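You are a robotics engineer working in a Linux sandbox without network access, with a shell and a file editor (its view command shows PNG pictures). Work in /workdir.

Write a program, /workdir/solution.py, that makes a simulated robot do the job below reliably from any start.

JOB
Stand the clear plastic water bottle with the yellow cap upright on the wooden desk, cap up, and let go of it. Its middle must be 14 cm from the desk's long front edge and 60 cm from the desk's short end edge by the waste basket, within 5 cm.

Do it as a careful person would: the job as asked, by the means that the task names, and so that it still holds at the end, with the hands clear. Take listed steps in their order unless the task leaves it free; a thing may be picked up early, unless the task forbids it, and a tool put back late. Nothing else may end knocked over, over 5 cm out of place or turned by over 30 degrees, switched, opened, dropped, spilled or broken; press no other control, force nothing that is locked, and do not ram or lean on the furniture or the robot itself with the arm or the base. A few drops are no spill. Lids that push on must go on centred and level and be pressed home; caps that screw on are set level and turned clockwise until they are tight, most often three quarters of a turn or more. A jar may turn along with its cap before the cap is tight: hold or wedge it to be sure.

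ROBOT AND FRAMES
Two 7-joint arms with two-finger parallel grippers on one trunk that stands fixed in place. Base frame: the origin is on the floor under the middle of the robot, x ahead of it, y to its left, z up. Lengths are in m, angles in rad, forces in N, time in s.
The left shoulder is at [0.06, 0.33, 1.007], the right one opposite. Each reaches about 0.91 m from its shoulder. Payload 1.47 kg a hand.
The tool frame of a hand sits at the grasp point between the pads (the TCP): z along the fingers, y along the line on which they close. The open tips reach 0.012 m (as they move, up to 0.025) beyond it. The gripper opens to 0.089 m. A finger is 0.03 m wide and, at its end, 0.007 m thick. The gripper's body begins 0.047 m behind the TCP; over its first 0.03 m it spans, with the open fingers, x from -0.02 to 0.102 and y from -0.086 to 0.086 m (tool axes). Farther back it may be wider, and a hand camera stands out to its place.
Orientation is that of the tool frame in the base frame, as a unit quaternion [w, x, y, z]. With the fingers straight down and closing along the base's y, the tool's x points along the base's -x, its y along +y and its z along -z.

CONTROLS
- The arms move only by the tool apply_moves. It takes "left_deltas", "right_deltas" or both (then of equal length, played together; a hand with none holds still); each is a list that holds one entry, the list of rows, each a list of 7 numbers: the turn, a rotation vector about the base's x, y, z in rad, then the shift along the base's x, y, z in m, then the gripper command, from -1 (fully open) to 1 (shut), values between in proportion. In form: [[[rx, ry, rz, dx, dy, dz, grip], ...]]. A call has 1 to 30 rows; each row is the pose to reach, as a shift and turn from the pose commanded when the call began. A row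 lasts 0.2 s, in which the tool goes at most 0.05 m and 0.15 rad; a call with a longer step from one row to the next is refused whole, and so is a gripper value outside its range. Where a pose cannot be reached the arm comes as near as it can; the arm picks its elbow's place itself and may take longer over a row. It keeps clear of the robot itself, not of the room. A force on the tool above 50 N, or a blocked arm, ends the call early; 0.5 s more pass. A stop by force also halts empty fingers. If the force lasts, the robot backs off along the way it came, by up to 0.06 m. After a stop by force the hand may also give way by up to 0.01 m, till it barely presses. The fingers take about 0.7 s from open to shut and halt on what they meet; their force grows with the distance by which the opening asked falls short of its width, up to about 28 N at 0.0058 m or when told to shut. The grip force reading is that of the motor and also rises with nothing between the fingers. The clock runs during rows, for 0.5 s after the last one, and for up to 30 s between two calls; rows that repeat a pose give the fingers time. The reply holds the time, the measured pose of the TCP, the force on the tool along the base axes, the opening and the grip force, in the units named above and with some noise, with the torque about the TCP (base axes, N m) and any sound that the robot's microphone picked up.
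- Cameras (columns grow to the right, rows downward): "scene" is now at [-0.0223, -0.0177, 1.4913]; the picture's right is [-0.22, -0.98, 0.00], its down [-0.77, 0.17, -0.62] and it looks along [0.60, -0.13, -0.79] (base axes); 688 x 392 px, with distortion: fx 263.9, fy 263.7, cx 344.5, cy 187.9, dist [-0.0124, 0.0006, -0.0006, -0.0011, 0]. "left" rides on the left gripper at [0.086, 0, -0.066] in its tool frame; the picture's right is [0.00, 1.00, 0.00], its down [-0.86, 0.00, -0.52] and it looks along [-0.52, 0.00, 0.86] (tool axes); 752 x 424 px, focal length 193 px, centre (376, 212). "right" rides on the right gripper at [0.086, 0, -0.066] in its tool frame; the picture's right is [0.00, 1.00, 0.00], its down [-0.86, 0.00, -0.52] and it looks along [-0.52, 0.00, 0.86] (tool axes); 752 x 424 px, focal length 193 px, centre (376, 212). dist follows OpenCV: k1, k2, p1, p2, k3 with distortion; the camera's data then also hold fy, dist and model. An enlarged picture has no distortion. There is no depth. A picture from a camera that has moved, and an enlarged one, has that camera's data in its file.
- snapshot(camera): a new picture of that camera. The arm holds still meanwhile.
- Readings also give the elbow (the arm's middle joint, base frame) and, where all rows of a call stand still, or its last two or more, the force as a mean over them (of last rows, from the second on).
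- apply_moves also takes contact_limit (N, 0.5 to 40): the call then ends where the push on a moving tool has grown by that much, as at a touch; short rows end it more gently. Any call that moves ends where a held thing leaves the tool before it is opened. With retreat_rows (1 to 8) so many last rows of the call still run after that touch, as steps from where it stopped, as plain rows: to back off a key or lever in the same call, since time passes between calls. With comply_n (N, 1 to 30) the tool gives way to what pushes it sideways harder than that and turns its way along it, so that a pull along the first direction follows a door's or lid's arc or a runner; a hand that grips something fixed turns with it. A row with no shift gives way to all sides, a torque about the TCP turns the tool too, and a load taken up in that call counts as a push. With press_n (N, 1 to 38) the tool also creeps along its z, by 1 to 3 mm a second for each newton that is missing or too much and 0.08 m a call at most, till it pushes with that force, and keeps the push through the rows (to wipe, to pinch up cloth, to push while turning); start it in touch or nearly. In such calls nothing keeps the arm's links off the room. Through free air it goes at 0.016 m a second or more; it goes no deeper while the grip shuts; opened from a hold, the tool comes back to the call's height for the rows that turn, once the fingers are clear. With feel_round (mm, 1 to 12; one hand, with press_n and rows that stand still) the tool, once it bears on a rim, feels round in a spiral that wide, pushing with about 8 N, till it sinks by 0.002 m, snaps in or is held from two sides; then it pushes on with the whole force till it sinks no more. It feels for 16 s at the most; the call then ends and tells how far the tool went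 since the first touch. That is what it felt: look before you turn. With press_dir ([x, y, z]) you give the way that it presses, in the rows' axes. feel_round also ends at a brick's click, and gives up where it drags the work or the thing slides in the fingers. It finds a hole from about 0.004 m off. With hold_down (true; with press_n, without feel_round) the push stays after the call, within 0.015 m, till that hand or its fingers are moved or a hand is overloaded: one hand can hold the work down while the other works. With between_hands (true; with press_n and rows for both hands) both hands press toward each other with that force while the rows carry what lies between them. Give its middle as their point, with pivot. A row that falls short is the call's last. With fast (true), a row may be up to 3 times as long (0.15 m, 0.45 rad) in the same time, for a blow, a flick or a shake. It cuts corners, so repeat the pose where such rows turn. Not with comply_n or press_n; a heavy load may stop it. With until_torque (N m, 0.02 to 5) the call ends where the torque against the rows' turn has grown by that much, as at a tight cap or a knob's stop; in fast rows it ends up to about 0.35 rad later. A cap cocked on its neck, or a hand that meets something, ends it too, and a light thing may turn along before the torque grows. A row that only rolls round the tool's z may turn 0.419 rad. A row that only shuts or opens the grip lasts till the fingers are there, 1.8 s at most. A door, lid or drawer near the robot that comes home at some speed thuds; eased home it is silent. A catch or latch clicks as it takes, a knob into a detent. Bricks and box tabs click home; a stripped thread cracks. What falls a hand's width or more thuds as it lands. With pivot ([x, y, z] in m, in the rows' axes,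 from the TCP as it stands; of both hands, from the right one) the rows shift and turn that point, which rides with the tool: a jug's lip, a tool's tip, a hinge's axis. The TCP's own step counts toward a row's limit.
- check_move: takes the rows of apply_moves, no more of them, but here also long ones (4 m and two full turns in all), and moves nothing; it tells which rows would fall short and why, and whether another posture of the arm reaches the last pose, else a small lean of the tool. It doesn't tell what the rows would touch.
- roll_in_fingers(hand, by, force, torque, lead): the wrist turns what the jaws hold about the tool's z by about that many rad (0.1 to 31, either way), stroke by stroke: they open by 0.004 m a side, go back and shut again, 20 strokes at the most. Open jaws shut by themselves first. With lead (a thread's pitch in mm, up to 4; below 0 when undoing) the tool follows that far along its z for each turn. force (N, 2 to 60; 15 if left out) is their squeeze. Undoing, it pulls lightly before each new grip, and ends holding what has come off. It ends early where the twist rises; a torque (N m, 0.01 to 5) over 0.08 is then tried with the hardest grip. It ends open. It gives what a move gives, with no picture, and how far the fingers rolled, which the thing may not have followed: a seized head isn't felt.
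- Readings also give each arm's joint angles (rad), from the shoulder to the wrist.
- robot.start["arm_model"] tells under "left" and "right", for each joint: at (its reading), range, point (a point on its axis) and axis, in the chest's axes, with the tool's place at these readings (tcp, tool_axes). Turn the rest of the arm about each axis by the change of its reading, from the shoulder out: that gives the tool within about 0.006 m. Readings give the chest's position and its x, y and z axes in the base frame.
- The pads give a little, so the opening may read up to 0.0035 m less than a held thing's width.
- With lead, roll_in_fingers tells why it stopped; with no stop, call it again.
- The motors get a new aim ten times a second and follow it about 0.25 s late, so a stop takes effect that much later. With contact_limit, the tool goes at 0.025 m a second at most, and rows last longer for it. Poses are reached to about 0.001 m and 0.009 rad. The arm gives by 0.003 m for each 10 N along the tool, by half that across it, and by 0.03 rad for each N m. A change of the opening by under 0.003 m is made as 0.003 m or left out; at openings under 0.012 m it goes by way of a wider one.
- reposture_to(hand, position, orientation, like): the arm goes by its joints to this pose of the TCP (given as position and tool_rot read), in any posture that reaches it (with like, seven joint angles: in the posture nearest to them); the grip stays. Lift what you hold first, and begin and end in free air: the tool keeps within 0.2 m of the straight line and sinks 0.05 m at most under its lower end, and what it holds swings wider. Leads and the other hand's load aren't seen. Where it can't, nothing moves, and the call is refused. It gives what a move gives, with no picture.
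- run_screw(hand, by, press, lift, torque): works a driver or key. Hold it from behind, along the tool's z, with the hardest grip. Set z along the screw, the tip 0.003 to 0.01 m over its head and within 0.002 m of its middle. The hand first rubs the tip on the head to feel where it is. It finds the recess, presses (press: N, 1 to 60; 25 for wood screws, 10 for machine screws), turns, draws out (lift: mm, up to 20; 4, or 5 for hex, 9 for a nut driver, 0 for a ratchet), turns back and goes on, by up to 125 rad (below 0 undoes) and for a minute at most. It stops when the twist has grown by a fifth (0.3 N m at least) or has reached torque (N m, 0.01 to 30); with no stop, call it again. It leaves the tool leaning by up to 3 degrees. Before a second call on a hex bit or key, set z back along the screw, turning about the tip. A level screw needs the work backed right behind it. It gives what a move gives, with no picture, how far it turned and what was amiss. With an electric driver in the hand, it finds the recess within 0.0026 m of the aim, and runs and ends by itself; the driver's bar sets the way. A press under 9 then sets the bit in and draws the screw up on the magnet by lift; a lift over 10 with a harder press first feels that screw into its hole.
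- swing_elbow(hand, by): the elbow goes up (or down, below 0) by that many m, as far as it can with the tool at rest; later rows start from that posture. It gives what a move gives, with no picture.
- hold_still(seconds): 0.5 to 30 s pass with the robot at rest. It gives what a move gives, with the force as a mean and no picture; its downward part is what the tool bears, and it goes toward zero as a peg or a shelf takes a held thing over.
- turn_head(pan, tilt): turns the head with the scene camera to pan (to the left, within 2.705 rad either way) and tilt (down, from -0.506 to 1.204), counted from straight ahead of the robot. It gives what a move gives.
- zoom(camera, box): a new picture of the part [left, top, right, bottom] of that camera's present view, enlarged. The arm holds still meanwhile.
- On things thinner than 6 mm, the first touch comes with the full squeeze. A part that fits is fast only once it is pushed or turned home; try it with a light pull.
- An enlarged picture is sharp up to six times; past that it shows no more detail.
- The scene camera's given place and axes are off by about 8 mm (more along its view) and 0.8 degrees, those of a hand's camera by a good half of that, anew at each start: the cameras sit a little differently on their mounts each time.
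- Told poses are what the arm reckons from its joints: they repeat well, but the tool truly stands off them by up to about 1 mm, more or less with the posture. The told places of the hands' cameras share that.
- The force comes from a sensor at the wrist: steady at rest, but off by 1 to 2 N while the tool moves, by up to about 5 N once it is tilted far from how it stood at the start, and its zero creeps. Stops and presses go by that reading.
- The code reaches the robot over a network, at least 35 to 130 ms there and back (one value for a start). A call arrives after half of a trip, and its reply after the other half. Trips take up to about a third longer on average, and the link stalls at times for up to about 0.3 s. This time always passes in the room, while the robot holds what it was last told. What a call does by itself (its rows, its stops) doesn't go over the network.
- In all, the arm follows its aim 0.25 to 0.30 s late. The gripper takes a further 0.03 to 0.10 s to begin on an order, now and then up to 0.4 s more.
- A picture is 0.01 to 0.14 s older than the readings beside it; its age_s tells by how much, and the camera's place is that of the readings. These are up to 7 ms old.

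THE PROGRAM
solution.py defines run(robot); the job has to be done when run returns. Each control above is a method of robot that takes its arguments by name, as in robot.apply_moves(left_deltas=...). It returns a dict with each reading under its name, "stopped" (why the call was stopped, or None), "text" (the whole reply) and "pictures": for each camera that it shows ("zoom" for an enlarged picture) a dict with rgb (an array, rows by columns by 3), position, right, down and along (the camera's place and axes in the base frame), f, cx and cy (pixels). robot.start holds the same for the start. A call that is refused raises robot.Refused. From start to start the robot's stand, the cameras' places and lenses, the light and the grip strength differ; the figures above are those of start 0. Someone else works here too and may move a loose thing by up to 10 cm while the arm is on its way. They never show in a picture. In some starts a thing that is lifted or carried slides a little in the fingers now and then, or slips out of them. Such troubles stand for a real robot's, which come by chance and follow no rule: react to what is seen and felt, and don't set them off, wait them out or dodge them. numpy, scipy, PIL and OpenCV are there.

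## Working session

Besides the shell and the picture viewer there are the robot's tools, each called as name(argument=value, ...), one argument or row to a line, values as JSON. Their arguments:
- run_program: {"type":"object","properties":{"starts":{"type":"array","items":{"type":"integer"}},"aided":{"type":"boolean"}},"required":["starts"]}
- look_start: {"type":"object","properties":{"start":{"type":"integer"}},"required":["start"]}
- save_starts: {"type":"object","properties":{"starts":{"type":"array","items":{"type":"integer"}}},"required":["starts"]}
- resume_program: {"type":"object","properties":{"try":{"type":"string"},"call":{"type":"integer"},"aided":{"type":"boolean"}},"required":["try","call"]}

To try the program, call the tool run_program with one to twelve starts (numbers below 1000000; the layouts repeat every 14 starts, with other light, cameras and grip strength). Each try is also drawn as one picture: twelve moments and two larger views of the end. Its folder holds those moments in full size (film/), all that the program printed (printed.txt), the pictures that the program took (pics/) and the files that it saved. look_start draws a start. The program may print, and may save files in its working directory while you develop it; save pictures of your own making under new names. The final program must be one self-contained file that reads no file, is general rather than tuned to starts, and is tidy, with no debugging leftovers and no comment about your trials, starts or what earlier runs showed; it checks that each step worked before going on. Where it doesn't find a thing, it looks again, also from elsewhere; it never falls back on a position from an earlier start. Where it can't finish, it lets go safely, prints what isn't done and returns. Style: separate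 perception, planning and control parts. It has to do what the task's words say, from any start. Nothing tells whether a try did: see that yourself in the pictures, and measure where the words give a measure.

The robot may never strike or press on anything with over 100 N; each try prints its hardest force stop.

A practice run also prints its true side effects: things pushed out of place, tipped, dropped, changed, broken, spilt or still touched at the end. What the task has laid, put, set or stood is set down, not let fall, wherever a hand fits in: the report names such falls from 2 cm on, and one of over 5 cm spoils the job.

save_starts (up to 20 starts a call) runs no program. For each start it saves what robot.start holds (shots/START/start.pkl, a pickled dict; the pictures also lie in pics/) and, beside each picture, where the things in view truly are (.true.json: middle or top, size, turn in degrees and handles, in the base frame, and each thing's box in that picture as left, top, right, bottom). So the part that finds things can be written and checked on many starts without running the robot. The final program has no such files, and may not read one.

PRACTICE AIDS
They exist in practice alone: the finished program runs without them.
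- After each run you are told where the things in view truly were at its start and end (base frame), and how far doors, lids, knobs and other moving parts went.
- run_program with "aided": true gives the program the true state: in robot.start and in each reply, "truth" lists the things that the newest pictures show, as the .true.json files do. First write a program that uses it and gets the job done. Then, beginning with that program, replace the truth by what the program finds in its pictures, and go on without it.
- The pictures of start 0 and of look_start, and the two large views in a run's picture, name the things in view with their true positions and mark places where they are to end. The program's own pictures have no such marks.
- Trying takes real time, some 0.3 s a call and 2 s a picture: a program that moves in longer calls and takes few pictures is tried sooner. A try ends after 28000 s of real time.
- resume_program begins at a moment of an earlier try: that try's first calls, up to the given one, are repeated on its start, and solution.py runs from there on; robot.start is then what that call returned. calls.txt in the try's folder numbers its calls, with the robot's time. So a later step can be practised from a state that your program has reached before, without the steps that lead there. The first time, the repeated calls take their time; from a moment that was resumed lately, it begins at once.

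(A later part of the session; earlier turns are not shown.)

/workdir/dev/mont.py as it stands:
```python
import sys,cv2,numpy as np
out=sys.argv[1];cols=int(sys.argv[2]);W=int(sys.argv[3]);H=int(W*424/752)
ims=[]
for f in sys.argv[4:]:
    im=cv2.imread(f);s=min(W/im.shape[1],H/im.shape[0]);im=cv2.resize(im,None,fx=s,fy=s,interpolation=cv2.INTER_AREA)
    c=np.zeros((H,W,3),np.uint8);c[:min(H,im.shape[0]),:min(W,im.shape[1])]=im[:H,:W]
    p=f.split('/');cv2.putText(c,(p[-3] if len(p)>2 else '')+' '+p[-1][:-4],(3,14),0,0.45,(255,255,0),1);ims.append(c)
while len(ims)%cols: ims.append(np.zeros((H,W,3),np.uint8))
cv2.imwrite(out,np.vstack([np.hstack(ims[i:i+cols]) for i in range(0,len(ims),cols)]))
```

run_program(
  starts=[1,2,3,4,5,6,7,8,9,10,11,12],
  aided=true,
)

```text
start 1: the program ran to its end; ended at 41 s after 38 calls; force stops 0; side effects: none; picture: runs/003_start1/film.png
truly, at the start (base frame, m): water bottle middle [0.681, 0.106, 0.782], turned -180.0 degrees; side desk front top [0.69, -0.13, 0.75], turned -90.0 degrees; lid middle [0.681, 0.209, 0.782], turned -180.0 degrees; screen cleaning pad middle [0.69, -0.027, 0.764], turned 0.0 degrees
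truly, at the end (base frame, m): water bottle middle [0.694, -0.153, 0.856], turned 109.0 degrees; side desk front top [0.69, -0.13, 0.75], turned -90.0 degrees; lid middle [0.694, -0.153, 0.96], turned 109.0 degrees; screen cleaning pad middle [0.69, -0.027, 0.764], turned 0.0 degrees; percussion shaker middle [0.865, -0.115, 0.805], turned -90.0 degrees; cassette middle [0.855, -0.01, 0.755], turned -96.0 degrees; touch stylus middle [0.84, -0.251, 0.754], turned -85.0 degrees; cassette middle [0.87, 0.12, 0.755], turned -86.0 degrees; rechargeable battery middle [0.95, -0.061, 0.761], turned 0.0 degrees; rechargeable battery middle [0.95, -0.032, 0.761], turned 0.0 degrees; battery tray middle [0.95, -0.03, 0.758], turned -90.0 degrees; rechargeable battery middle [0.95, 0.0, 0.761], turned 0.0 degrees; tape stop key middle [0.972, 0.076, 0.795], slid to -0.0 (shut 0.0, open 0.004); tape play key middle [0.972, 0.12, 0.795], slid to -0.0 (shut 0.0, open 0.004); mug middle [0.875, 0.27, 0.797], turned 50.0 degrees; tape rewind key middle [0.972, 0.164, 0.795], slid to -0.0 (shut 0.0, open 0.004)
truly, parts that move: tape stop key slides from 0 (shut) to 4 (open) mm: -0 at the start, -0 to -0 on the way, -0 at the end; tape play key slides from 0 (shut) to 4 (open) mm: -0 at the start, -0 to -0 on the way, -0 at the end; tape rewind key slides from 0 (shut) to 4 (open) mm: -0 at the start, -0 to -0 on the way, -0 at the end; cassette lid turns from 0 (shut) to 100 (open) degrees: -0 at the start, -0 to -0 on the way, -0 at the end; top grey drawer unit drawer slides from 0 (shut) to 455 (open) mm: 0 at the start, 0 to 0 on the way, 0 at the end; second bay spring contact slides from 0 (shut) to 3 (open) mm: -0 at the start, -0 to -0 on the way, -0 at the end; first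 bay spring contact slides from 0 (shut) to 3 (open) mm: -0 at the start, -0 to -0 on the way, -0 at the end

start 2: the program ran to its end; ended at 44 s after 38 calls; force stops 0; side effects: none; picture: runs/003_start2/film.png
truly, at the start (base frame, m): water bottle middle [0.681, 0.156, 0.782], turned -180.0 degrees; side desk front top [0.69, -0.08, 0.75], turned -90.0 degrees; lid middle [0.681, 0.259, 0.782], turned -180.0 degrees; screen cleaning pad middle [0.69, 0.023, 0.764], turned 0.0 degrees
truly, at the end (base frame, m): water bottle middle [0.693, -0.103, 0.856], turned 109.0 degrees; side desk front top [0.69, -0.08, 0.75], turned -90.0 degrees; lid middle [0.693, -0.103, 0.96], turned 109.0 degrees; screen cleaning pad middle [0.69, 0.023, 0.764], turned 0.0 degrees; percussion shaker middle [0.865, -0.065, 0.805], turned -90.0 degrees; cassette middle [0.855, 0.04, 0.755], turned -96.0 degrees; touch stylus middle [0.84, -0.201, 0.754], turned -85.0 degrees; cassette middle [0.87, 0.17, 0.755], turned -86.0 degrees; rechargeable battery middle [0.95, -0.011, 0.761], turned 0.0 degrees; rechargeable battery middle [0.95, 0.018, 0.761], turned 0.0 degrees; battery tray middle [0.95, 0.02, 0.758], turned -90.0 degrees; rechargeable battery middle [0.95, 0.05, 0.761], turned 0.0 degrees; tape stop key middle [0.972, 0.126, 0.795], slid to -0.0 (shut 0.0, open 0.004); tape play key middle [0.972, 0.17, 0.795], slid to -0.0 (shut 0.0, open 0.004); mug middle [0.875, 0.32, 0.797], turned 50.0 degrees; tape rewind key middle [0.972, 0.214, 0.795], slid to -0.0 (shut 0.0, open 0.004)
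truly, parts that move: tape stop key slides from 0 (shut) to 4 (open) mm: -0 at the start, -0 to -0 on the way, -0 at the end; tape play key slides from 0 (shut) to 4 (open) mm: -0 at the start, -0 to -0 on the way, -0 at the end; tape rewind key slides from 0 (shut) to 4 (open) mm: -0 at the start, -0 to -0 on the way, -0 at the end; cassette lid turns from 0 (shut) to 100 (open) degrees: -0 at the start, -0 to -0 on the way, -0 at the end; top grey drawer unit drawer slides from 0 (shut) to 455 (open) mm: 0 at the start, 0 to 0 on the way, 0 at the end; second bay spring contact slides from 0 (shut) to 3 (open) mm: -0 at the start, -0 to -0 on the way, -0 at the end; first bay spring contact slides from 0 (shut) to 3 (open) mm: -0 at the start, -0 to -0 on the way, -0 at the end

start 3: the program ran to its end; ended at 44 s after 38 calls; force stops 0; side effects: none; picture: runs/003_start3/film.png
truly, at the start (base frame, m): water bottle middle [0.631, 0.106, 0.782], turned -180.0 degrees; side desk front top [0.64, -0.13, 0.75], turned -90.0 degrees; lid middle [0.631, 0.209, 0.782], turned -180.0 degrees; screen cleaning pad middle [0.64, -0.027, 0.764], turned 0.0 degrees; mug middle [0.825, 0.27, 0.797], turned 50.0 degrees; cassette middle [0.82, 0.12, 0.755], turned -86.0 degrees; cassette middle [0.805, -0.01, 0.755], turned -96.0 degrees
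truly, at the end (base frame, m): water bottle middle [0.642, -0.154, 0.856], turned 109.0 degrees; side desk front top [0.64, -0.13, 0.75], turned -90.0 degrees; lid middle [0.642, -0.154, 0.96], turned 109.0 degrees; screen cleaning pad middle [0.64, -0.027, 0.764], turned 0.0 degrees; percussion shaker middle [0.815, -0.115, 0.805], turned -90.0 degrees; cassette middle [0.805, -0.01, 0.755], turned -96.0 degrees; touch stylus middle [0.79, -0.251, 0.754], turned -85.0 degrees; cassette middle [0.82, 0.12, 0.755], turned -86.0 degrees; rechargeable battery middle [0.9, -0.061, 0.761], turned 0.0 degrees; rechargeable battery middle [0.9, -0.032, 0.761], turned 0.0 degrees; battery tray middle [0.9, -0.03, 0.758], turned -90.0 degrees; rechargeable battery middle [0.9, 0.0, 0.761], turned 0.0 degrees; tape stop key middle [0.922, 0.076, 0.795], slid to -0.0 (shut 0.0, open 0.004); tape play key middle [0.922, 0.12, 0.795], slid to -0.0 (shut 0.0, open 0.004); mug middle [0.825, 0.27, 0.797], turned 50.0 degrees; tape rewind key middle [0.922, 0.164, 0.795], slid to -0.0 (shut 0.0, open 0.004)
truly, parts that move: tape stop key slides from 0 (shut) to 4 (open) mm: -0 at the start, -0 to -0 on the way, -0 at the end; tape play key slides from 0 (shut) to 4 (open) mm: -0 at the start, -0 to -0 on the way, -0 at the end; tape rewind key slides from 0 (shut) to 4 (open) mm: -0 at the start, -0 to -0 on the way, -0 at the end; cassette lid turns from 0 (shut) to 100 (open) degrees: -0 at the start, -0 to -0 on the way, -0 at the end; top grey drawer unit drawer slides from 0 (shut) to 455 (open) mm: 0 at the start, 0 to 0 on the way, 0 at the end; second bay spring contact slides from 0 (shut) to 3 (open) mm: -0 at the start, -0 to -0 on the way, -0 at the end; first bay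 spring contact slides from 0 (shut) to 3 (open) mm: -0 at the start, -0 to -0 on the way, -0 at the end

start 4: the program ran to its end; ended at 40 s after 38 calls; force stops 0; side effects: screen pad was pushed out of place; picture: runs/003_start4/film.png
truly, at the start (base frame, m): water bottle middle [0.681, 0.106, 0.782], turned -180.0 degrees; side desk front top [0.69, -0.13, 0.75], turned -90.0 degrees; lid middle [0.681, 0.209, 0.782], turned -180.0 degrees; screen cleaning pad middle [0.69, -0.027, 0.764], turned 0.0 degrees
truly, at the end (base frame, m): water bottle middle [0.597, -0.109, 0.782], turned 37.0 degrees; side desk front top [0.69, -0.13, 0.75], turned -90.0 degrees; lid middle [0.535, -0.026, 0.781], turned 37.0 degrees; screen cleaning pad middle [0.749, 0.044, 0.764], turned -73.0 degrees; percussion shaker middle [0.865, -0.115, 0.805], turned -90.0 degrees; cassette middle [0.855, -0.01, 0.755], turned -96.0 degrees; touch stylus middle [0.84, -0.251, 0.754], turned -85.0 degrees; cassette middle [0.87, 0.12, 0.755], turned -86.0 degrees; rechargeable battery middle [0.95, -0.061, 0.761], turned 0.0 degrees; rechargeable battery middle [0.95, -0.032, 0.761], turned 0.0 degrees; battery tray middle [0.95, -0.03, 0.758], turned -90.0 degrees; rechargeable battery middle [0.95, 0.0, 0.761], turned 0.0 degrees; tape stop key middle [0.972, 0.076, 0.795], slid to -0.0 (shut 0.0, open 0.004); tape play key middle [0.972, 0.12, 0.795], slid to -0.0 (shut 0.0, open 0.004); mug middle [0.875, 0.27, 0.797], turned 50.0 degrees; tape rewind key middle [0.972, 0.164, 0.795], slid to -0.0 (shut 0.0, open 0.004)
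truly, parts that move: tape stop key slides from 0 (shut) to 4 (open) mm: -0 at the start, -0 to -0 on the way, -0 at the end; tape play key slides from 0 (shut) to 4 (open) mm: -0 at the start, -0 to -0 on the way, -0 at the end; tape rewind key slides from 0 (shut) to 4 (open) mm: -0 at the start, -0 to -0 on the way, -0 at the end; cassette lid turns from 0 (shut) to 100 (open) degrees: -0 at the start, -0 to -0 on the way, -0 at the end; top grey drawer unit drawer slides from 0 (shut) to 455 (open) mm: 0 at the start, 0 to 0 on the way, 0 at the end; second bay spring contact slides from 0 (shut) to 3 (open) mm: -0 at the start, -0 to -0 on the way, -0 at the end; first bay spring contact slides from 0 (shut) to 3 (open) mm: -0 at the start, -0 to -0 on the way, -0 at the end

start 5: the program ran to its end; ended at 43 s after 38 calls; force stops 0; side effects: none; picture: runs/003_start5/film.png
truly, at the start (base frame, m): water bottle middle [0.681, 0.156, 0.782], turned -180.0 degrees; side desk front top [0.69, -0.08, 0.75], turned -90.0 degrees; lid middle [0.681, 0.259, 0.782], turned -180.0 degrees; screen cleaning pad middle [0.69, 0.023, 0.764], turned 0.0 degrees; mug middle [0.875, 0.32, 0.797], turned 50.0 degrees; cassette middle [0.87, 0.17, 0.755], turned -86.0 degrees; cassette middle [0.855, 0.04, 0.755], turned -96.0 degrees
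truly, at the end (base frame, m): water bottle middle [0.694, -0.106, 0.856], turned 110.0 degrees; side desk front top [0.69, -0.08, 0.75], turned -90.0 degrees; lid middle [0.694, -0.106, 0.96], turned 110.0 degrees; screen cleaning pad middle [0.69, 0.023, 0.764], turned 0.0 degrees; percussion shaker middle [0.865, -0.065, 0.805], turned -90.0 degrees; cassette middle [0.855, 0.04, 0.755], turned -96.0 degrees; touch stylus middle [0.84, -0.201, 0.754], turned -85.0 degrees; cassette middle [0.87, 0.17, 0.755], turned -86.0 degrees; rechargeable battery middle [0.95, -0.011, 0.761], turned 0.0 degrees; rechargeable battery middle [0.95, 0.018, 0.761], turned 0.0 degrees; battery tray middle [0.95, 0.02, 0.758], turned -90.0 degrees; rechargeable battery middle [0.95, 0.05, 0.761], turned 0.0 degrees; tape stop key middle [0.972, 0.126, 0.795], slid to -0.0 (shut 0.0, open 0.004); tape play key middle [0.972, 0.17, 0.795], slid to -0.0 (shut 0.0, open 0.004); mug middle [0.875, 0.32, 0.797], turned 50.0 degrees; tape rewind key middle [0.972, 0.214, 0.795], slid to -0.0 (shut 0.0, open 0.004)
truly, parts that move: tape stop key slides from 0 (shut) to 4 (open) mm: -0 at the start, -0 to -0 on the way, -0 at the end; tape play key slides from 0 (shut) to 4 (open) mm: -0 at the start, -0 to -0 on the way, -0 at the end; tape rewind key slides from 0 (shut) to 4 (open) mm: -0 at the start, -0 to -0 on the way, -0 at the end; cassette lid turns from 0 (shut) to 100 (open) degrees: -0 at the start, -0 to -0 on the way, -0 at the end; top grey drawer unit drawer slides from 0 (shut) to 455 (open) mm: 0 at the start, 0 to 0 on the way, 0 at the end; second bay spring contact slides from 0 (shut) to 3 (open) mm: -0 at the start, -0 to -0 on the way, -0 at the end; first bay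 spring contact slides from 0 (shut) to 3 (open) mm: -0 at the start, -0 to -0 on the way, -0 at the end

start 6: the program ran to its end; ended at 42 s after 38 calls; force stops 0; side effects: none; picture: runs/003_start6/film.png
truly, at the start (base frame, m): water bottle middle [0.631, 0.106, 0.782], turned -180.0 degrees; side desk front top [0.64, -0.13, 0.75], turned -90.0 degrees; lid middle [0.631, 0.209, 0.782], turned -180.0 degrees; mug middle [0.825, 0.27, 0.797], turned 50.0 degrees; cassette middle [0.82, 0.12, 0.755], turned -86.0 degrees; screen cleaning pad middle [0.64, -0.027, 0.764], turned 0.0 degrees; tape rewind key middle [0.922, 0.164, 0.795], slid to -0.0 (shut 0.0, open 0.004); tape play key middle [0.922, 0.12, 0.795], slid to -0.0 (shut 0.0, open 0.004); cassette middle [0.805, -0.01, 0.755], turned -96.0 degrees; tape stop key middle [0.922, 0.076, 0.795], slid to -0.0 (shut 0.0, open 0.004); pencil middle [0.953, 0.384, 0.826], turned -168.0 degrees; sponge middle [0.96, 0.27, 0.766]; pen middle [0.977, 0.378, 0.812], turned -3.0 degrees; pen pot middle [0.97, 0.38, 0.799], turned -90.0 degrees; rechargeable battery middle [0.9, 0.0, 0.761], turned 0.0 degrees; cassette lid middle [0.991, 0.12, 0.803], turned to -0.0 degrees (shut 0.0, open 100.0)
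truly, at the end (base frame, m): water bottle middle [0.643, -0.151, 0.856], turned 110.0 degrees; side desk front top [0.64, -0.13, 0.75], turned -90.0 degrees; lid middle [0.643, -0.151, 0.96], turned 110.0 degrees; screen cleaning pad middle [0.64, -0.027, 0.764], turned 0.0 degrees; percussion shaker middle [0.815, -0.115, 0.805], turned -90.0 degrees; cassette middle [0.805, -0.01, 0.755], turned -96.0 degrees; touch stylus middle [0.79, -0.251, 0.754], turned -85.0 degrees; cassette middle [0.82, 0.12, 0.755], turned -86.0 degrees; rechargeable battery middle [0.9, -0.061, 0.761], turned 0.0 degrees; rechargeable battery middle [0.9, -0.032, 0.761], turned 0.0 degrees; battery tray middle [0.9, -0.03, 0.758], turned -90.0 degrees; rechargeable battery middle [0.9, 0.0, 0.761], turned 0.0 degrees; tape stop key middle [0.922, 0.076, 0.795], slid to -0.0 (shut 0.0, open 0.004); tape play key middle [0.922, 0.12, 0.795], slid to -0.0 (shut 0.0, open 0.004); mug middle [0.825, 0.27, 0.797], turned 50.0 degrees; tape rewind key middle [0.922, 0.164, 0.795], slid to -0.0 (shut 0.0, open 0.004)
truly, parts that move: tape rewind key slides from 0 (shut) to 4 (open) mm: -0 at the start, -0 to -0 on the way, -0 at the end; tape play key slides from 0 (shut) to 4 (open) mm: -0 at the start, -0 to -0 on the way, -0 at the end; tape stop key slides from 0 (shut) to 4 (open) mm: -0 at the start, -0 to -0 on the way, -0 at the end; cassette lid turns from 0 (shut) to 100 (open) degrees: -0 at the start, -0 to -0 on the way, -0 at the end; top grey drawer unit drawer slides from 0 (shut) to 455 (open) mm: 0 at the start, 0 to 0 on the way, 0 at the end; second bay spring contact slides from 0 (shut) to 3 (open) mm: -0 at the start, -0 to -0 on the way, -0 at the end; first bay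 spring contact slides from 0 (shut) to 3 (open) mm: -0 at the start, -0 to -0 on the way, -0 at the end

start 7: the program ran to its end; ended at 44 s after 38 calls; force stops 0; side effects: none; picture: runs/003_start7/film.png
truly, at the start (base frame, m): water bottle middle [0.681, 0.106, 0.782], turned -180.0 degrees; side desk front top [0.69, -0.13, 0.75], turned -90.0 degrees; lid middle [0.681, 0.209, 0.782], turned -180.0 degrees; screen cleaning pad middle [0.69, -0.027, 0.764], turned 0.0 degrees; touch stylus middle [0.84, -0.251, 0.754], turned -85.0 degrees; percussion shaker middle [0.865, -0.115, 0.805], turned -90.0 degrees
truly, at the end (base frame, m): water bottle middle [0.689, -0.15, 0.856], turned 109.0 degrees; side desk front top [0.69, -0.13, 0.75], turned -90.0 degrees; lid middle [0.689, -0.15, 0.96], turned 109.0 degrees; screen cleaning pad middle [0.69, -0.027, 0.764], turned 0.0 degrees; percussion shaker middle [0.865, -0.115, 0.805], turned -90.0 degrees; cassette middle [0.855, -0.01, 0.755], turned -96.0 degrees; touch stylus middle [0.84, -0.251, 0.754], turned -85.0 degrees; cassette middle [0.87, 0.12, 0.755], turned -86.0 degrees; rechargeable battery middle [0.95, -0.061, 0.761], turned 0.0 degrees; rechargeable battery middle [0.95, -0.032, 0.761], turned 0.0 degrees; battery tray middle [0.95, -0.03, 0.758], turned -90.0 degrees; rechargeable battery middle [0.95, 0.0, 0.761], turned 0.0 degrees; tape stop key middle [0.972, 0.076, 0.795], slid to -0.0 (shut 0.0, open 0.004); tape play key middle [0.972, 0.12, 0.795], slid to -0.0 (shut 0.0, open 0.004); mug middle [0.875, 0.27, 0.797], turned 50.0 degrees; tape rewind key middle [0.972, 0.164, 0.795], slid to -0.0 (shut 0.0, open 0.004)
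truly, parts that move: tape stop key slides from 0 (shut) to 4 (open) mm: -0 at the start, -0 to -0 on the way, -0 at the end; tape play key slides from 0 (shut) to 4 (open) mm: -0 at the start, -0 to -0 on the way, -0 at the end; tape rewind key slides from 0 (shut) to 4 (open) mm: -0 at the start, -0 to -0 on the way, -0 at the end; cassette lid turns from 0 (shut) to 100 (open) degrees: -0 at the start, -0 to -0 on the way, -0 at the end; top grey drawer unit drawer slides from 0 (shut) to 455 (open) mm: 0 at the start, 0 to 0 on the way, 0 at the end; second bay spring contact slides from 0 (shut) to 3 (open) mm: -0 at the start, -0 to -0 on the way, -0 at the end; first bay spring contact slides from 0 (shut) to 3 (open) mm: -0 at the start, -0 to -0 on the way, -0 at the end

start 8: the program ran to its end; ended at 44 s after 38 calls; force stops 0; side effects: none; picture: runs/003_start8/film.png
truly, at the start (base frame, m): water bottle middle [0.681, 0.156, 0.782], turned -180.0 degrees; side desk front top [0.69, -0.08, 0.75], turned -90.0 degrees; lid middle [0.681, 0.259, 0.782], turned -180.0 degrees; screen cleaning pad middle [0.69, 0.023, 0.764], turned 0.0 degrees
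truly, at the end (base frame, m): water bottle middle [0.693, -0.105, 0.856], turned 110.0 degrees; side desk front top [0.69, -0.08, 0.75], turned -90.0 degrees; lid middle [0.693, -0.105, 0.96], turned 110.0 degrees; screen cleaning pad middle [0.69, 0.023, 0.764], turned 0.0 degrees; percussion shaker middle [0.865, -0.065, 0.805], turned -90.0 degrees; cassette middle [0.855, 0.04, 0.755], turned -96.0 degrees; touch stylus middle [0.84, -0.201, 0.754], turned -85.0 degrees; cassette middle [0.87, 0.17, 0.755], turned -86.0 degrees; rechargeable battery middle [0.95, -0.011, 0.761], turned 0.0 degrees; rechargeable battery middle [0.95, 0.018, 0.761], turned 0.0 degrees; battery tray middle [0.95, 0.02, 0.758], turned -90.0 degrees; rechargeable battery middle [0.95, 0.05, 0.761], turned 0.0 degrees; tape stop key middle [0.972, 0.126, 0.795], slid to -0.0 (shut 0.0, open 0.004); tape play key middle [0.972, 0.17, 0.795], slid to -0.0 (shut 0.0, open 0.004); mug middle [0.875, 0.32, 0.797], turned 50.0 degrees; tape rewind key middle [0.972, 0.214, 0.795], slid to -0.0 (shut 0.0, open 0.004)
truly, parts that move: tape stop key slides from 0 (shut) to 4 (open) mm: -0 at the start, -0 to -0 on the way, -0 at the end; tape play key slides from 0 (shut) to 4 (open) mm: -0 at the start, -0 to -0 on the way, -0 at the end; tape rewind key slides from 0 (shut) to 4 (open) mm: -0 at the start, -0 to -0 on the way, -0 at the end; cassette lid turns from 0 (shut) to 100 (open) degrees: -0 at the start, -0 to -0 on the way, -0 at the end; top grey drawer unit drawer slides from 0 (shut) to 455 (open) mm: 0 at the start, 0 to 0 on the way, 0 at the end; second bay spring contact slides from 0 (shut) to 3 (open) mm: -0 at the start, -0 to -0 on the way, -0 at the end; first bay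 spring contact slides from 0 (shut) to 3 (open) mm: -0 at the start, -0 to -0 on the way, -0 at the end

start 9: the program ran to its end; ended at 41 s after 38 calls; force stops 0; side effects: none; picture: runs/003_start9/film.png
truly, at the start (base frame, m): water bottle middle [0.631, 0.106, 0.782], turned -180.0 degrees; side desk front top [0.64, -0.13, 0.75], turned -90.0 degrees; lid middle [0.631, 0.209, 0.782], turned -180.0 degrees; screen cleaning pad middle [0.64, -0.027, 0.764], turned 0.0 degrees
truly, at the end (base frame, m): water bottle middle [0.642, -0.151, 0.856], turned 109.0 degrees; side desk front top [0.64, -0.13, 0.75], turned -90.0 degrees; lid middle [0.642, -0.151, 0.96], turned 109.0 degrees; screen cleaning pad middle [0.64, -0.027, 0.764], turned 0.0 degrees; percussion shaker middle [0.815, -0.115, 0.805], turned -90.0 degrees; cassette middle [0.805, -0.01, 0.755], turned -96.0 degrees; touch stylus middle [0.79, -0.251, 0.754], turned -85.0 degrees; cassette middle [0.82, 0.12, 0.755], turned -86.0 degrees; rechargeable battery middle [0.9, -0.061, 0.761], turned 0.0 degrees; rechargeable battery middle [0.9, -0.032, 0.761], turned 0.0 degrees; battery tray middle [0.9, -0.03, 0.758], turned -90.0 degrees; rechargeable battery middle [0.9, 0.0, 0.761], turned 0.0 degrees; tape stop key middle [0.922, 0.076, 0.795], slid to -0.0 (shut 0.0, open 0.004); tape play key middle [0.922, 0.12, 0.795], slid to -0.0 (shut 0.0, open 0.004); mug middle [0.825, 0.27, 0.797], turned 50.0 degrees; tape rewind key middle [0.922, 0.164, 0.795], slid to -0.0 (shut 0.0, open 0.004)
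truly, parts that move: tape stop key slides from 0 (shut) to 4 (open) mm: -0 at the start, -0 to -0 on the way, -0 at the end; tape play key slides from 0 (shut) to 4 (open) mm: -0 at the start, -0 to -0 on the way, -0 at the end; tape rewind key slides from 0 (shut) to 4 (open) mm: -0 at the start, -0 to -0 on the way, -0 at the end; cassette lid turns from 0 (shut) to 100 (open) degrees: -0 at the start, -0 to -0 on the way, -0 at the end; top grey drawer unit drawer slides from 0 (shut) to 455 (open) mm: 0 at the start, 0 to 0 on the way, 0 at the end; second bay spring contact slides from 0 (shut) to 3 (open) mm: -0 at the start, -0 to -0 on the way, -0 at the end; first bay spring contact slides from 0 (shut) to 3 (open) mm: -0 at the start, -0 to -0 on the way, -0 at the end

start 10: the program ran to its end; ended at 42 s after 38 calls; force stops 0; side effects: none; picture: runs/003_start10/film.png
truly, at the start (base frame, m): water bottle middle [0.681, 0.106, 0.782], turned -180.0 degrees; side desk front top [0.69, -0.13, 0.75], turned -90.0 degrees; lid middle [0.681, 0.209, 0.782], turned -180.0 degrees; screen cleaning pad middle [0.69, -0.027, 0.764], turned 0.0 degrees
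truly, at the end (base frame, m): water bottle middle [0.692, -0.154, 0.856], turned 109.0 degrees; side desk front top [0.69, -0.13, 0.75], turned -90.0 degrees; lid middle [0.692, -0.154, 0.96], turned 109.0 degrees; screen cleaning pad middle [0.69, -0.027, 0.764], turned 0.0 degrees; percussion shaker middle [0.865, -0.115, 0.805], turned -90.0 degrees; cassette middle [0.855, -0.01, 0.755], turned -96.0 degrees; touch stylus middle [0.84, -0.251, 0.754], turned -85.0 degrees; cassette middle [0.87, 0.12, 0.755], turned -86.0 degrees; rechargeable battery middle [0.95, -0.061, 0.761], turned 0.0 degrees; rechargeable battery middle [0.95, -0.032, 0.761], turned 0.0 degrees; battery tray middle [0.95, -0.03, 0.758], turned -90.0 degrees; rechargeable battery middle [0.95, 0.0, 0.761], turned 0.0 degrees; tape stop key middle [0.972, 0.076, 0.795], slid to -0.0 (shut 0.0, open 0.004); tape play key middle [0.972, 0.12, 0.795], slid to -0.0 (shut 0.0, open 0.004); mug middle [0.875, 0.27, 0.797], turned 50.0 degrees; tape rewind key middle [0.972, 0.164, 0.795], slid to -0.0 (shut 0.0, open 0.004)
truly, parts that move: tape stop key slides from 0 (shut) to 4 (open) mm: -0 at the start, -0 to -0 on the way, -0 at the end; tape play key slides from 0 (shut) to 4 (open) mm: -0 at the start, -0 to -0 on the way, -0 at the end; tape rewind key slides from 0 (shut) to 4 (open) mm: -0 at the start, -0 to -0 on the way, -0 at the end; cassette lid turns from 0 (shut) to 100 (open) degrees: -0 at the start, -0 to -0 on the way, -0 at the end; top grey drawer unit drawer slides from 0 (shut) to 455 (open) mm: 0 at the start, 0 to 0 on the way, 0 at the end; second bay spring contact slides from 0 (shut) to 3 (open) mm: -0 at the start, -0 to -0 on the way, -0 at the end; first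 bay spring contact slides from 0 (shut) to 3 (open) mm: -0 at the start, -0 to -0 on the way, -0 at the end

start 11: the program ran to its end; ended at 45 s after 34 calls; force stops 1, the hardest at 50 N; side effects: none; picture: runs/003_start11/film.png
truly, at the start (base frame, m): water bottle middle [0.681, 0.156, 0.782], turned -180.0 degrees; side desk front top [0.69, -0.08, 0.75], turned -90.0 degrees; screen cleaning pad middle [0.69, 0.023, 0.764], turned 0.0 degrees
truly, at the end (base frame, m): water bottle middle [0.681, 0.156, 0.781], turned 179.0 degrees; side desk front top [0.69, -0.08, 0.75], turned -90.0 degrees; screen cleaning pad middle [0.69, 0.023, 0.764], turned 0.0 degrees; percussion shaker middle [0.865, -0.065, 0.805], turned -90.0 degrees; lid middle [0.681, 0.259, 0.78], turned 179.0 degrees; cassette middle [0.855, 0.04, 0.755], turned -96.0 degrees; cassette middle [0.87, 0.17, 0.755], turned -86.0 degrees; touch stylus middle [0.84, -0.201, 0.754], turned -85.0 degrees; rechargeable battery middle [0.95, 0.018, 0.761], turned 0.0 degrees; rechargeable battery middle [0.95, -0.011, 0.761], turned 0.0 degrees; rechargeable battery middle [0.95, 0.05, 0.761], turned 0.0 degrees; battery tray middle [0.95, 0.02, 0.758], turned -90.0 degrees; tape stop key middle [0.972, 0.126, 0.795], slid to -0.0 (shut 0.0, open 0.004)
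truly, parts that move: tape stop key slides from 0 (shut) to 4 (open) mm: -0 at the start, -0 to -0 on the way, -0 at the end; tape play key slides from 0 (shut) to 4 (open) mm: -0 at the start, -0 to -0 on the way, -0 at the end; tape rewind key slides from 0 (shut) to 4 (open) mm: -0 at the start, -0 to -0 on the way, -0 at the end; cassette lid turns from 0 (shut) to 100 (open) degrees: -0 at the start, -0 to -0 on the way, -0 at the end; top grey drawer unit drawer slides from 0 (shut) to 455 (open) mm: 0 at the start, 0 to 0 on the way, 0 at the end; second bay spring contact slides from 0 (shut) to 3 (open) mm: -0 at the start, -0 to -0 on the way, -0 at the end; first bay spring contact slides from 0 (shut) to 3 (open) mm: -0 at the start, -0 to -0 on the way, -0 at the end

start 12: the program ran to its end; ended at 46 s after 38 calls; force stops 0; side effects: none; picture: runs/003_start12/film.png
truly, at the start (base frame, m): water bottle middle [0.681, 0.106, 0.782], turned -180.0 degrees; side desk front top [0.69, -0.13, 0.75], turned -90.0 degrees; screen cleaning pad middle [0.69, -0.027, 0.764], turned 0.0 degrees
truly, at the end (base frame, m): water bottle middle [0.7, -0.163, 0.856], turned 110.0 degrees; side desk front top [0.69, -0.13, 0.75], turned -90.0 degrees; lid middle [0.7, -0.163, 0.96], turned 110.0 degrees; screen cleaning pad middle [0.69, -0.027, 0.764], turned 0.0 degrees; percussion shaker middle [0.865, -0.115, 0.805], turned -90.0 degrees; cassette middle [0.855, -0.01, 0.755], turned -96.0 degrees; touch stylus middle [0.84, -0.251, 0.754], turned -85.0 degrees; cassette middle [0.87, 0.12, 0.755], turned -86.0 degrees; rechargeable battery middle [0.95, -0.061, 0.761], turned 0.0 degrees; rechargeable battery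 middle [0.95, -0.032, 0.761], turned 0.0 degrees; battery tray middle [0.95, -0.03, 0.758], turned -90.0 degrees; rechargeable battery middle [0.95, 0.0, 0.761], turned 0.0 degrees; tape stop key middle [0.972, 0.076, 0.795], slid to -0.0 (shut 0.0, open 0.004); tape play key middle [0.972, 0.12, 0.795], slid to -0.0 (shut 0.0, open 0.004); mug middle [0.875, 0.27, 0.797], turned 50.0 degrees; tape rewind key middle [0.972, 0.164, 0.795], slid to -0.0 (shut 0.0, open 0.004)
truly, parts that move: tape stop key slides from 0 (shut) to 4 (open) mm: -0 at the start, -0 to -0 on the way, -0 at the end; tape play key slides from 0 (shut) to 4 (open) mm: -0 at the start, -0 to -0 on the way, -0 at the end; tape rewind key slides from 0 (shut) to 4 (open) mm: -0 at the start, -0 to -0 on the way, -0 at the end; cassette lid turns from 0 (shut) to 100 (open) degrees: -0 at the start, -0 to -0 on the way, -0 at the end; top grey drawer unit drawer slides from 0 (shut) to 455 (open) mm: 0 at the start, 0 to 0 on the way, 0 at the end; second bay spring contact slides from 0 (shut) to 3 (open) mm: -0 at the start, -0 to -0 on the way, -0 at the end; first bay spring contact slides from 0 (shut) to 3 (open) mm: -0 at the start, -0 to -0 on the way, -0 at the end
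```

```bash
cd /workdir; cat > dev/an.py <<'E'
import pickle,sys,numpy as np
np.set_printoptions(precision=3,suppress=True,linewidth=200)
def rel(e):
    T={t['name']:t for t in e['rep'].get('truth') or []}
    if 'water bottle' not in T: return None
    c=np.array(T['water bottle']['centre']);p,R=e['pose']['left']
    a=None
    if 'lid' in T:
        u=np.array(T['lid']['centre'])-c;u=R.T@u/np.linalg.norm(u);a=np.degrees(np.arctan2(-u[2],-u[0]))
    return c,R.T@(c-p),a,T['water bottle']
for d in sys.argv[2:]:
    L=pickle.load(open(d+'/log.pkl','rb'));print('==',d);last=None
    for i,e in enumerate(L):
        r=rel(e);rep=e['rep']
        if r is None: continue
        held=e['tag'] in('grip','lift','carry','observe','set')
        key=np.r_[r[1],(r[2] or 22)/1000] if held else np.r_[r[0],0]
        ch=last is None or np.abs(key-last).max()>.0035
        if sys.argv[1]=='v' and e['name']!='snapshot' or (sys.argv[1]!='v' and held and (ch or rep['stopped'] and e['tag']!='set')) or (not held and ch and e['tag'] not in('open','')):
            print(i,e['tag'],rep.get('time_s'),'c',r[0],'rel',r[1],None if r[2] is None else round(r[2]),r[3]['yaw'],r[3]['tilt'],'p',e['pose']['left'][0],'F',rep.get('left_force'),'w',rep.get('left_width'),rep.get('left_grip_force'),(rep['stopped'] or '')[:150])
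            last=key
        if last is None: last=key
E
python3 dev/an.py q runs/003_start{1,2,3,5,6,7,8,9,10,12} | cut -c1-150; python3 dev/an.py v runs/003_start{4,11} | grep -v survey
```

```text
== runs/003_start1
16 grip 17.9 c [0.681 0.106 0.781] rel [-0.008 -0.     0.002] 22 179.0 90 p [0.681 0.099 0.786] F [0.0, 0.0, 0.9] w 0.0588 27.1 
35 back 41.2 c [ 0.694 -0.153  0.856] rel [-0.008  0.001  0.122] 22 109.0 0 p [ 0.626 -0.059  0.894] F [1.6, -0.5, 1.6] w 0.0889 0.1 
== runs/003_start2
16 grip 18.2 c [0.681 0.156 0.781] rel [-0.009 -0.     0.002] 22 179.0 90 p [0.681 0.149 0.786] F [0.8, 0.3, 0.1] w 0.0592 24.5 
35 back 43.5 c [ 0.693 -0.103  0.856] rel [-0.007  0.001  0.121] 22 109.0 0 p [ 0.626 -0.009  0.895] F [1.4, 0.2, -1.2] w 0.0889 0.0 
== runs/003_start3
16 grip 19.5 c [0.63  0.106 0.781] rel [-0.009  0.001  0.001] 22 179.0 90 p [0.631 0.098 0.785] F [-1.8, 1.6, 1.9] w 0.0588 27.8 
35 back 43.8 c [ 0.642 -0.154  0.856] rel [-0.009 -0.001  0.122] 22 109.0 0 p [ 0.576 -0.059  0.894] F [-2.8, 2.5, 2.2] w 0.0888 0.1 
== runs/003_start5
16 grip 18.3 c [0.681 0.156 0.781] rel [-0.009  0.     0.003] 22 179.0 90 p [0.681 0.149 0.787] F [-0.4, 2.4, 2.0] w 0.0588 28.0 
35 back 42.8 c [ 0.694 -0.106  0.856] rel [-0.01  -0.001  0.125] 22 110.0 0 p [ 0.626 -0.008  0.893] F [0.3, 0.1, 0.4] w 0.0889 0.0 
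== runs/003_start6
16 grip 17.3 c [0.631 0.106 0.781] rel [-0.009 -0.     0.001] 22 179.0 90 p [0.631 0.098 0.785] F [0.5, -0.3, 0.2] w 0.0588 27.1 
23 carry 25.9 c [ 0.648 -0.081  0.907] rel [-0.011  0.     0.005] 20 137.0 33 p [ 0.637 -0.08   0.902] F [0.2, 0.1, -4.4] w 0.0588 27.7 
35 back 41.5 c [ 0.643 -0.151  0.856] rel [-0.007  0.002  0.12 ] 22 110.0 0 p [ 0.577 -0.059  0.894] F [0.4, 0.3, -0.1] w 0.0888 0.1 
== runs/003_start7
16 grip 18.3 c [0.681 0.105 0.781] rel [-0.007 -0.     0.001] 22 179.0 90 p [0.681 0.099 0.785] F [-0.1, 2.4, 0.0] w 0.0589 27.8 
35 back 43.9 c [ 0.689 -0.15   0.856] rel [-0.005  0.     0.118] 22 109.0 0 p [ 0.625 -0.059  0.895] F [-0.5, 0.3, 0.0] w 0.0885 0.0 
== runs/003_start8
16 grip 19.0 c [0.681 0.156 0.781] rel [-0.01   0.     0.003] 22 179.0 90 p [0.681 0.148 0.787] F [1.4, 0.3, 0.4] w 0.0589 27.7 
35 back 43.7 c [ 0.693 -0.105  0.856] rel [-0.009  0.     0.123] 22 110.0 0 p [ 0.625 -0.009  0.893] F [-0.4, -0.5, 0.6] w 0.0888 0.1 
== runs/003_start9
16 grip 17.4 c [0.631 0.106 0.781] rel [-0.009 -0.     0.001] 22 179.0 90 p [0.631 0.098 0.785] F [-0.7, 0.8, 0.7] w 0.0588 27.7 
35 back 40.8 c [ 0.642 -0.151  0.856] rel [-0.006 -0.     0.12 ] 22 109.0 0 p [ 0.577 -0.058  0.895] F [-1.5, 0.0, 1.6] w 0.0888 0.0 
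== runs/003_start10
16 grip 18.2 c [0.681 0.106 0.781] rel [-0.009  0.001  0.003] 22 179.0 90 p [0.682 0.099 0.787] F [0.1, 2.1, 0.2] w 0.0587 27.4 
35 back 42.0 c [ 0.692 -0.154  0.856] rel [-0.008 -0.001  0.122] 22 109.0 0 p [ 0.626 -0.059  0.895] F [1.7, -1.5, 0.8] w 0.0887 0.0 
== runs/003_start12
16 grip 21.3 c [0.681 0.106 0.781] rel [-0.01   0.     0.003] 22 179.0 90 p [0.681 0.098 0.787] F [0.4, 0.7, 0.1] w 0.0588 27.6 
23 carry 31.2 c [ 0.695 -0.081  0.903] rel [-0.007  0.     0.005] 26 141.0 30 p [ 0.687 -0.08   0.901] F [-0.2, 0.3, -3.9] w 0.0588 27.7 
30 set 40.6 c [ 0.694 -0.155  0.858] rel [0.    0.    0.007] 27 110.0 6 p [ 0.69  -0.15   0.861] F [0.2, 0.0, -2.0] w 0.0588 27.3 stopped in row 12 (l
35 back 45.2 c [ 0.7   -0.163  0.856] rel [-0.002  0.     0.137] 22 110.0 0 p [ 0.626 -0.059  0.906] F [0.2, 0.6, 0.0] w 0.0888 0.0 
== runs/003_start4
0  0.0 c [0.681 0.106 0.782] rel [-0.213 -0.096  0.21 ] 135 -180.0 90 p [0.467 0.202 0.991] F [0.0, 0.0, 0.0] w 0.0888 0.2 
10 hover0.15 13.0 c [0.681 0.106 0.782] rel [-0.065  0.     0.14 ] 22 -180.0 90 p [0.681 0.098 0.936] F [0.1, 0.4, 0.4] w 0.0888 0.0 
12 hover0.07 14.4 c [0.681 0.106 0.782] rel [-0.035 -0.001  0.065] 22 -180.0 90 p [0.681 0.099 0.856] F [0.0, 0.4, 0.3] w 0.0888 0.0 
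14 down 16.3 c [0.681 0.106 0.782] rel [-0.009  0.     0.001] 22 -180.0 90 p [0.681 0.098 0.786] F [0.6, 0.5, 0.5] w 0.0888 0.0 
16 grip 17.9 c [0.681 0.106 0.781] rel [-0.009  0.     0.003] 22 179.0 90 p [0.681 0.099 0.787] F [-0.6, 2.7, 2.9] w 0.0588 27.9 
18 lift 19.4 c [0.68  0.105 0.82 ] rel [-0.009  0.001  0.002] 21 179.0 90 p [0.68  0.098 0.825] F [-0.1, 0.2, -4.0] w 0.0588 28.1 
20 lift 21.1 c [0.681 0.105 0.896] rel [-0.011  0.     0.006] 19 168.0 93 p [0.681 0.098 0.906] F [0.1, 0.2, -4.2] w 0.0588 28.2 
22 carry 23.8 c [0.693 0.013 0.896] rel [-0.008  0.001  0.009] 26 171.0 64 p [0.684 0.009 0.904] F [0.4, 0.0, -3.6] w 0.0588 28.1 
23 carry 26.4 c [ 0.697 -0.084  0.896] rel [-0.002  0.001  0.012] 42 148.0 26 p [ 0.688 -0.079  0.902] F [0.0, 0.3, -3.3] w 0.0588 27.9 
24 carry 28.8 c [ 0.697 -0.158  0.897] rel [-0.002  0.001  0.011] 42 110.0 20 p [ 0.69  -0.15   0.899] F [0.1, 0.9, -2.7] w 0.0588 27.9 
25 carry 29.8 c [ 0.697 -0.158  0.897] rel [-0.002  0.001  0.011] 42 110.0 20 p [ 0.69  -0.15   0.899] F [0.0, 0.5, -2.8] w 0.0588 27.7 
28 observe 32.4 c [ 0.697 -0.158  0.897] rel [-0.002  0.001  0.011] 42 110.0 20 p [ 0.69  -0.15   0.899] F [0.3, 0.7, -3.0] w 0.0588 27.9 
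30 set 35.5 c [ 0.698 -0.158  0.858] rel [-0.002  0.001  0.011] 42 110.0 20 p [ 0.691 -0.15   0.861] F [0.5, 0.4, -1.9] w 0.0588 28.2 stopped in row 13 (left hand): the force on the tool changed by as much as was asked; the commanded pose now lies on the row's line, as far along as t
31 set 36.6 c [ 0.697 -0.158  0.858] rel [-0.001  0.001  0.011] 42 110.0 20 p [ 0.69  -0.149  0.861] F [0.0, 0.8, -1.8] w 0.0588 28.1 
34 open 38.1 c [ 0.695 -0.151  0.857] rel [0.002 0.003 0.005] 45 110.0 23 p [ 0.69  -0.15   0.861] F [-0.1, 1.0, 1.6] w 0.0888 0.0 
35 back 39.9 c [ 0.612 -0.098  0.781] rel [ 0.107 -0.033  0.07 ] 112 37.0 90 p [ 0.626 -0.059  0.906] F [0.1, 0.2, 1.4] w 0.0888 0.2 
36 back None c [ 0.608 -0.101  0.782] rel [ 0.106 -0.038  0.069] 112 37.0 90 p [ 0.626 -0.059  0.906] F None w None None 
37 back None c [ 0.604 -0.104  0.782] rel [ 0.106 -0.043  0.07 ] 112 37.0 90 p [ 0.626 -0.059  0.906] F None w None None 
38 back None c [ 0.599 -0.108  0.781] rel [ 0.107 -0.05   0.07 ] 112 37.0 90 p [ 0.626 -0.059  0.906] F None w None None 
== runs/003_start11
0  0.0 c [0.681 0.156 0.782] rel [-0.338 -0.46   0.232] None -180.0 90 p [0.342 0.615 1.013] F [0.0, 0.0, 0.0] w 0.0889 0.0 
10 hover0.15 17.0 c [0.681 0.156 0.782] rel [-0.065 -0.     0.14 ] 22 -180.0 90 p [0.681 0.148 0.936] F [0.5, 2.4, -0.4] w 0.0889 0.1 
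12 hover0.07 18.3 c [0.681 0.156 0.782] rel [-0.035  0.     0.066] 22 -180.0 90 p [0.681 0.149 0.856] F [0.3, 1.9, -0.3] w 0.0889 0.1 
14 down 20.1 c [0.681 0.156 0.782] rel [-0.009 -0.     0.   ] 22 -180.0 90 p [0.681 0.148 0.785] F [-0.2, 2.7, -1.1] w 0.0889 0.0 
16 grip 21.8 c [0.681 0.156 0.781] rel [-0.01   0.     0.002] 22 179.0 90 p [0.681 0.147 0.786] F [0.1, 0.5, 1.8] w 0.0593 25.4 
18 lift 23.7 c [0.683 0.156 0.781] rel [-0.025 -0.     0.043] 22 -180.0 90 p [0.682 0.149 0.831] F [0.0, 2.3, 4.5] w 0.0393 11.3 stopped in row 4 (left hand): the held thing left the tool; the commanded pose is now the measured one
20 lift 24.6 c [0.687 0.156 0.782] rel [-0.028 -0.002  0.051] 22 -179.0 90 p [0.684 0.149 0.84 ] F [-0.3, 3.0, 2.7] w 0.0 19.8 stopped in row 2 (left hand): the force on the tool passed its limit at 50 N (the readings are from after the stop); the commanded pose is now the mea
22 carry 27.3 c [0.681 0.156 0.781] rel [-0.059  0.104  0.035] 24 179.0 90 p [0.686 0.06  0.86 ] F [0.0, 1.8, -0.8] w 0.0 20.9 
23 carry 29.9 c [0.681 0.156 0.781] rel [ 0.056  0.199 -0.042] 80 179.0 90 p [ 0.689 -0.029  0.882] F [0.9, 3.0, -0.6] w 0.0 21.1 
24 carry 32.2 c [0.681 0.156 0.781] rel [ 0.191  0.139 -0.155] 113 179.0 90 p [ 0.689 -0.1    0.9  ] F [0.9, 4.6, -0.3] w 0.0 21.7 
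25 carry 33.3 c [0.681 0.156 0.781] rel [ 0.191  0.14  -0.155] 113 179.0 90 p [ 0.689 -0.1    0.9  ] F [1.0, 4.6, -0.2] w 0.0 20.8 
28 observe 36.7 c [0.681 0.156 0.781] rel [ 0.191  0.14  -0.155] 113 179.0 90 p [ 0.689 -0.1    0.9  ] F [1.4, 4.8, -0.2] w 0.0 21.1 
30 lost 38.6 c [0.681 0.156 0.781] rel [ 0.191  0.14  -0.155] None 179.0 90 p [ 0.689 -0.1    0.9  ] F [1.5, 4.5, -0.3] w 0.0889 0.0 
31 lost 44.6 c [0.681 0.156 0.781] rel [-0.195 -0.052  0.229] None 179.0 90 p [0.63 0.02 1.05] F [0.1, 1.2, -0.5] w 0.0889 0.1 
```

```bash
cd /workdir; ls runs/003_start4/pics/*.png | xargs -n1 basename | tr '\n' ' '; P=runs/003_start4/pics; python3 dev/mont.py pics/v.png 3 520 $P/00[4-9]_left.png $P/017_left.png $P/026_left.png $P/027_scene.png $P/029_right.png $P/032_left.png runs/003_start2/pics/038_right.png
```

```text
000_left.png 000_right.png 000_scene.png 005_scene.png 006_left.png 008_left.png 011_left.png 013_left.png 015_left.png 017_left.png 020_left.png 022_left.png 024_left.png 031_left.png 032_scene.png 034_right.png 038_left.png 039_right.png 042_left.png 043_scene.png 044_right.png [ WARN:0@0.046] global loadsave.cpp:275 findDecoder imread_('runs/003_start4/pics/026_left.png'): can't open/read file: check file path/integrity
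Traceback (most recent call last):
  File "/workdir/dev/mont.py", line 5, in <module>
    im=cv2.imread(f);s=min(W/im.shape[1],H/im.shape[0]);im=cv2.resize(im,None,fx=s,fy=s,interpolation=cv2.INTER_AREA)
                             ^^^^^^^^
AttributeError: 'NoneType' object has no attribute 'shape'
```

View /workdir/pics/v.png

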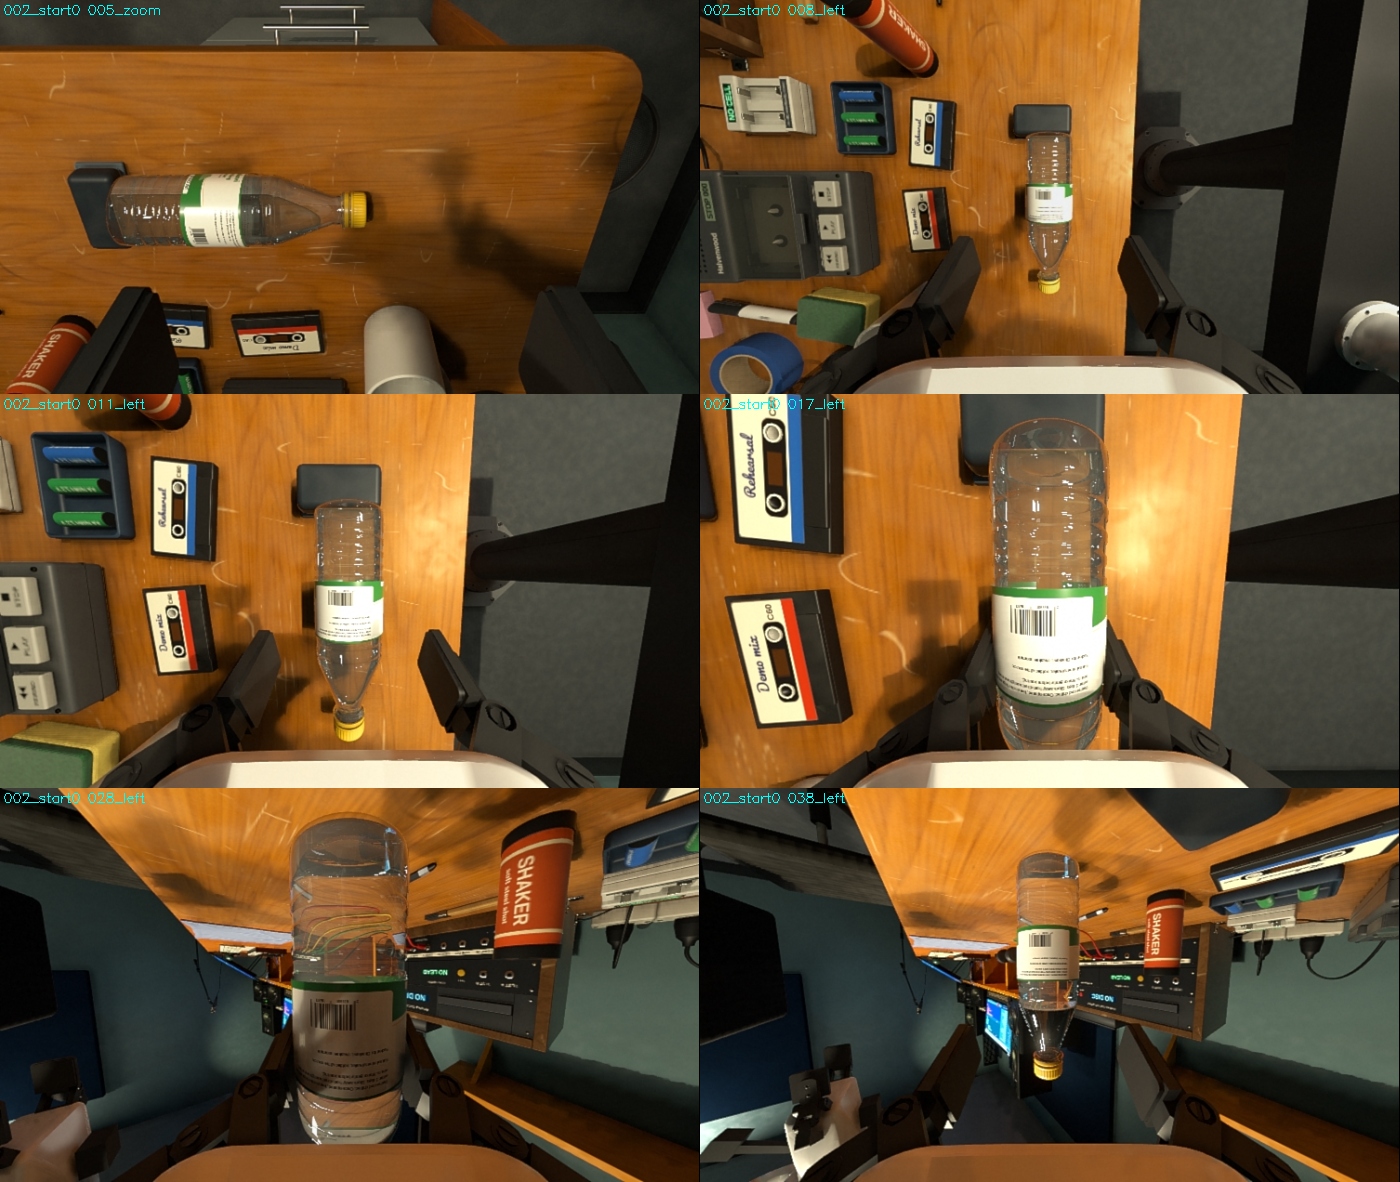

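```bash
cd /workdir; P=runs/003_start4/pics; python3 dev/mont.py pics/v.png 3 520 $P/006_left.png $P/008_left.png $P/011_left.png $P/020_left.png $P/031_left.png $P/032_scene.png $P/034_right.png  runs/003_start2/pics/{039,044}_right.png
```

```text
[ WARN:0@0.132] global loadsave.cpp:275 findDecoder imread_('runs/003_start2/pics/044_right.png'): can't open/read file: check file path/integrity
Traceback (most recent call last):
  File "/workdir/dev/mont.py", line 5, in <module>
    im=cv2.imread(f);s=min(W/im.shape[1],H/im.shape[0]);im=cv2.resize(im,None,fx=s,fy=s,interpolation=cv2.INTER_AREA)
                             ^^^^^^^^
AttributeError: 'NoneType' object has no attribute 'shape'
```

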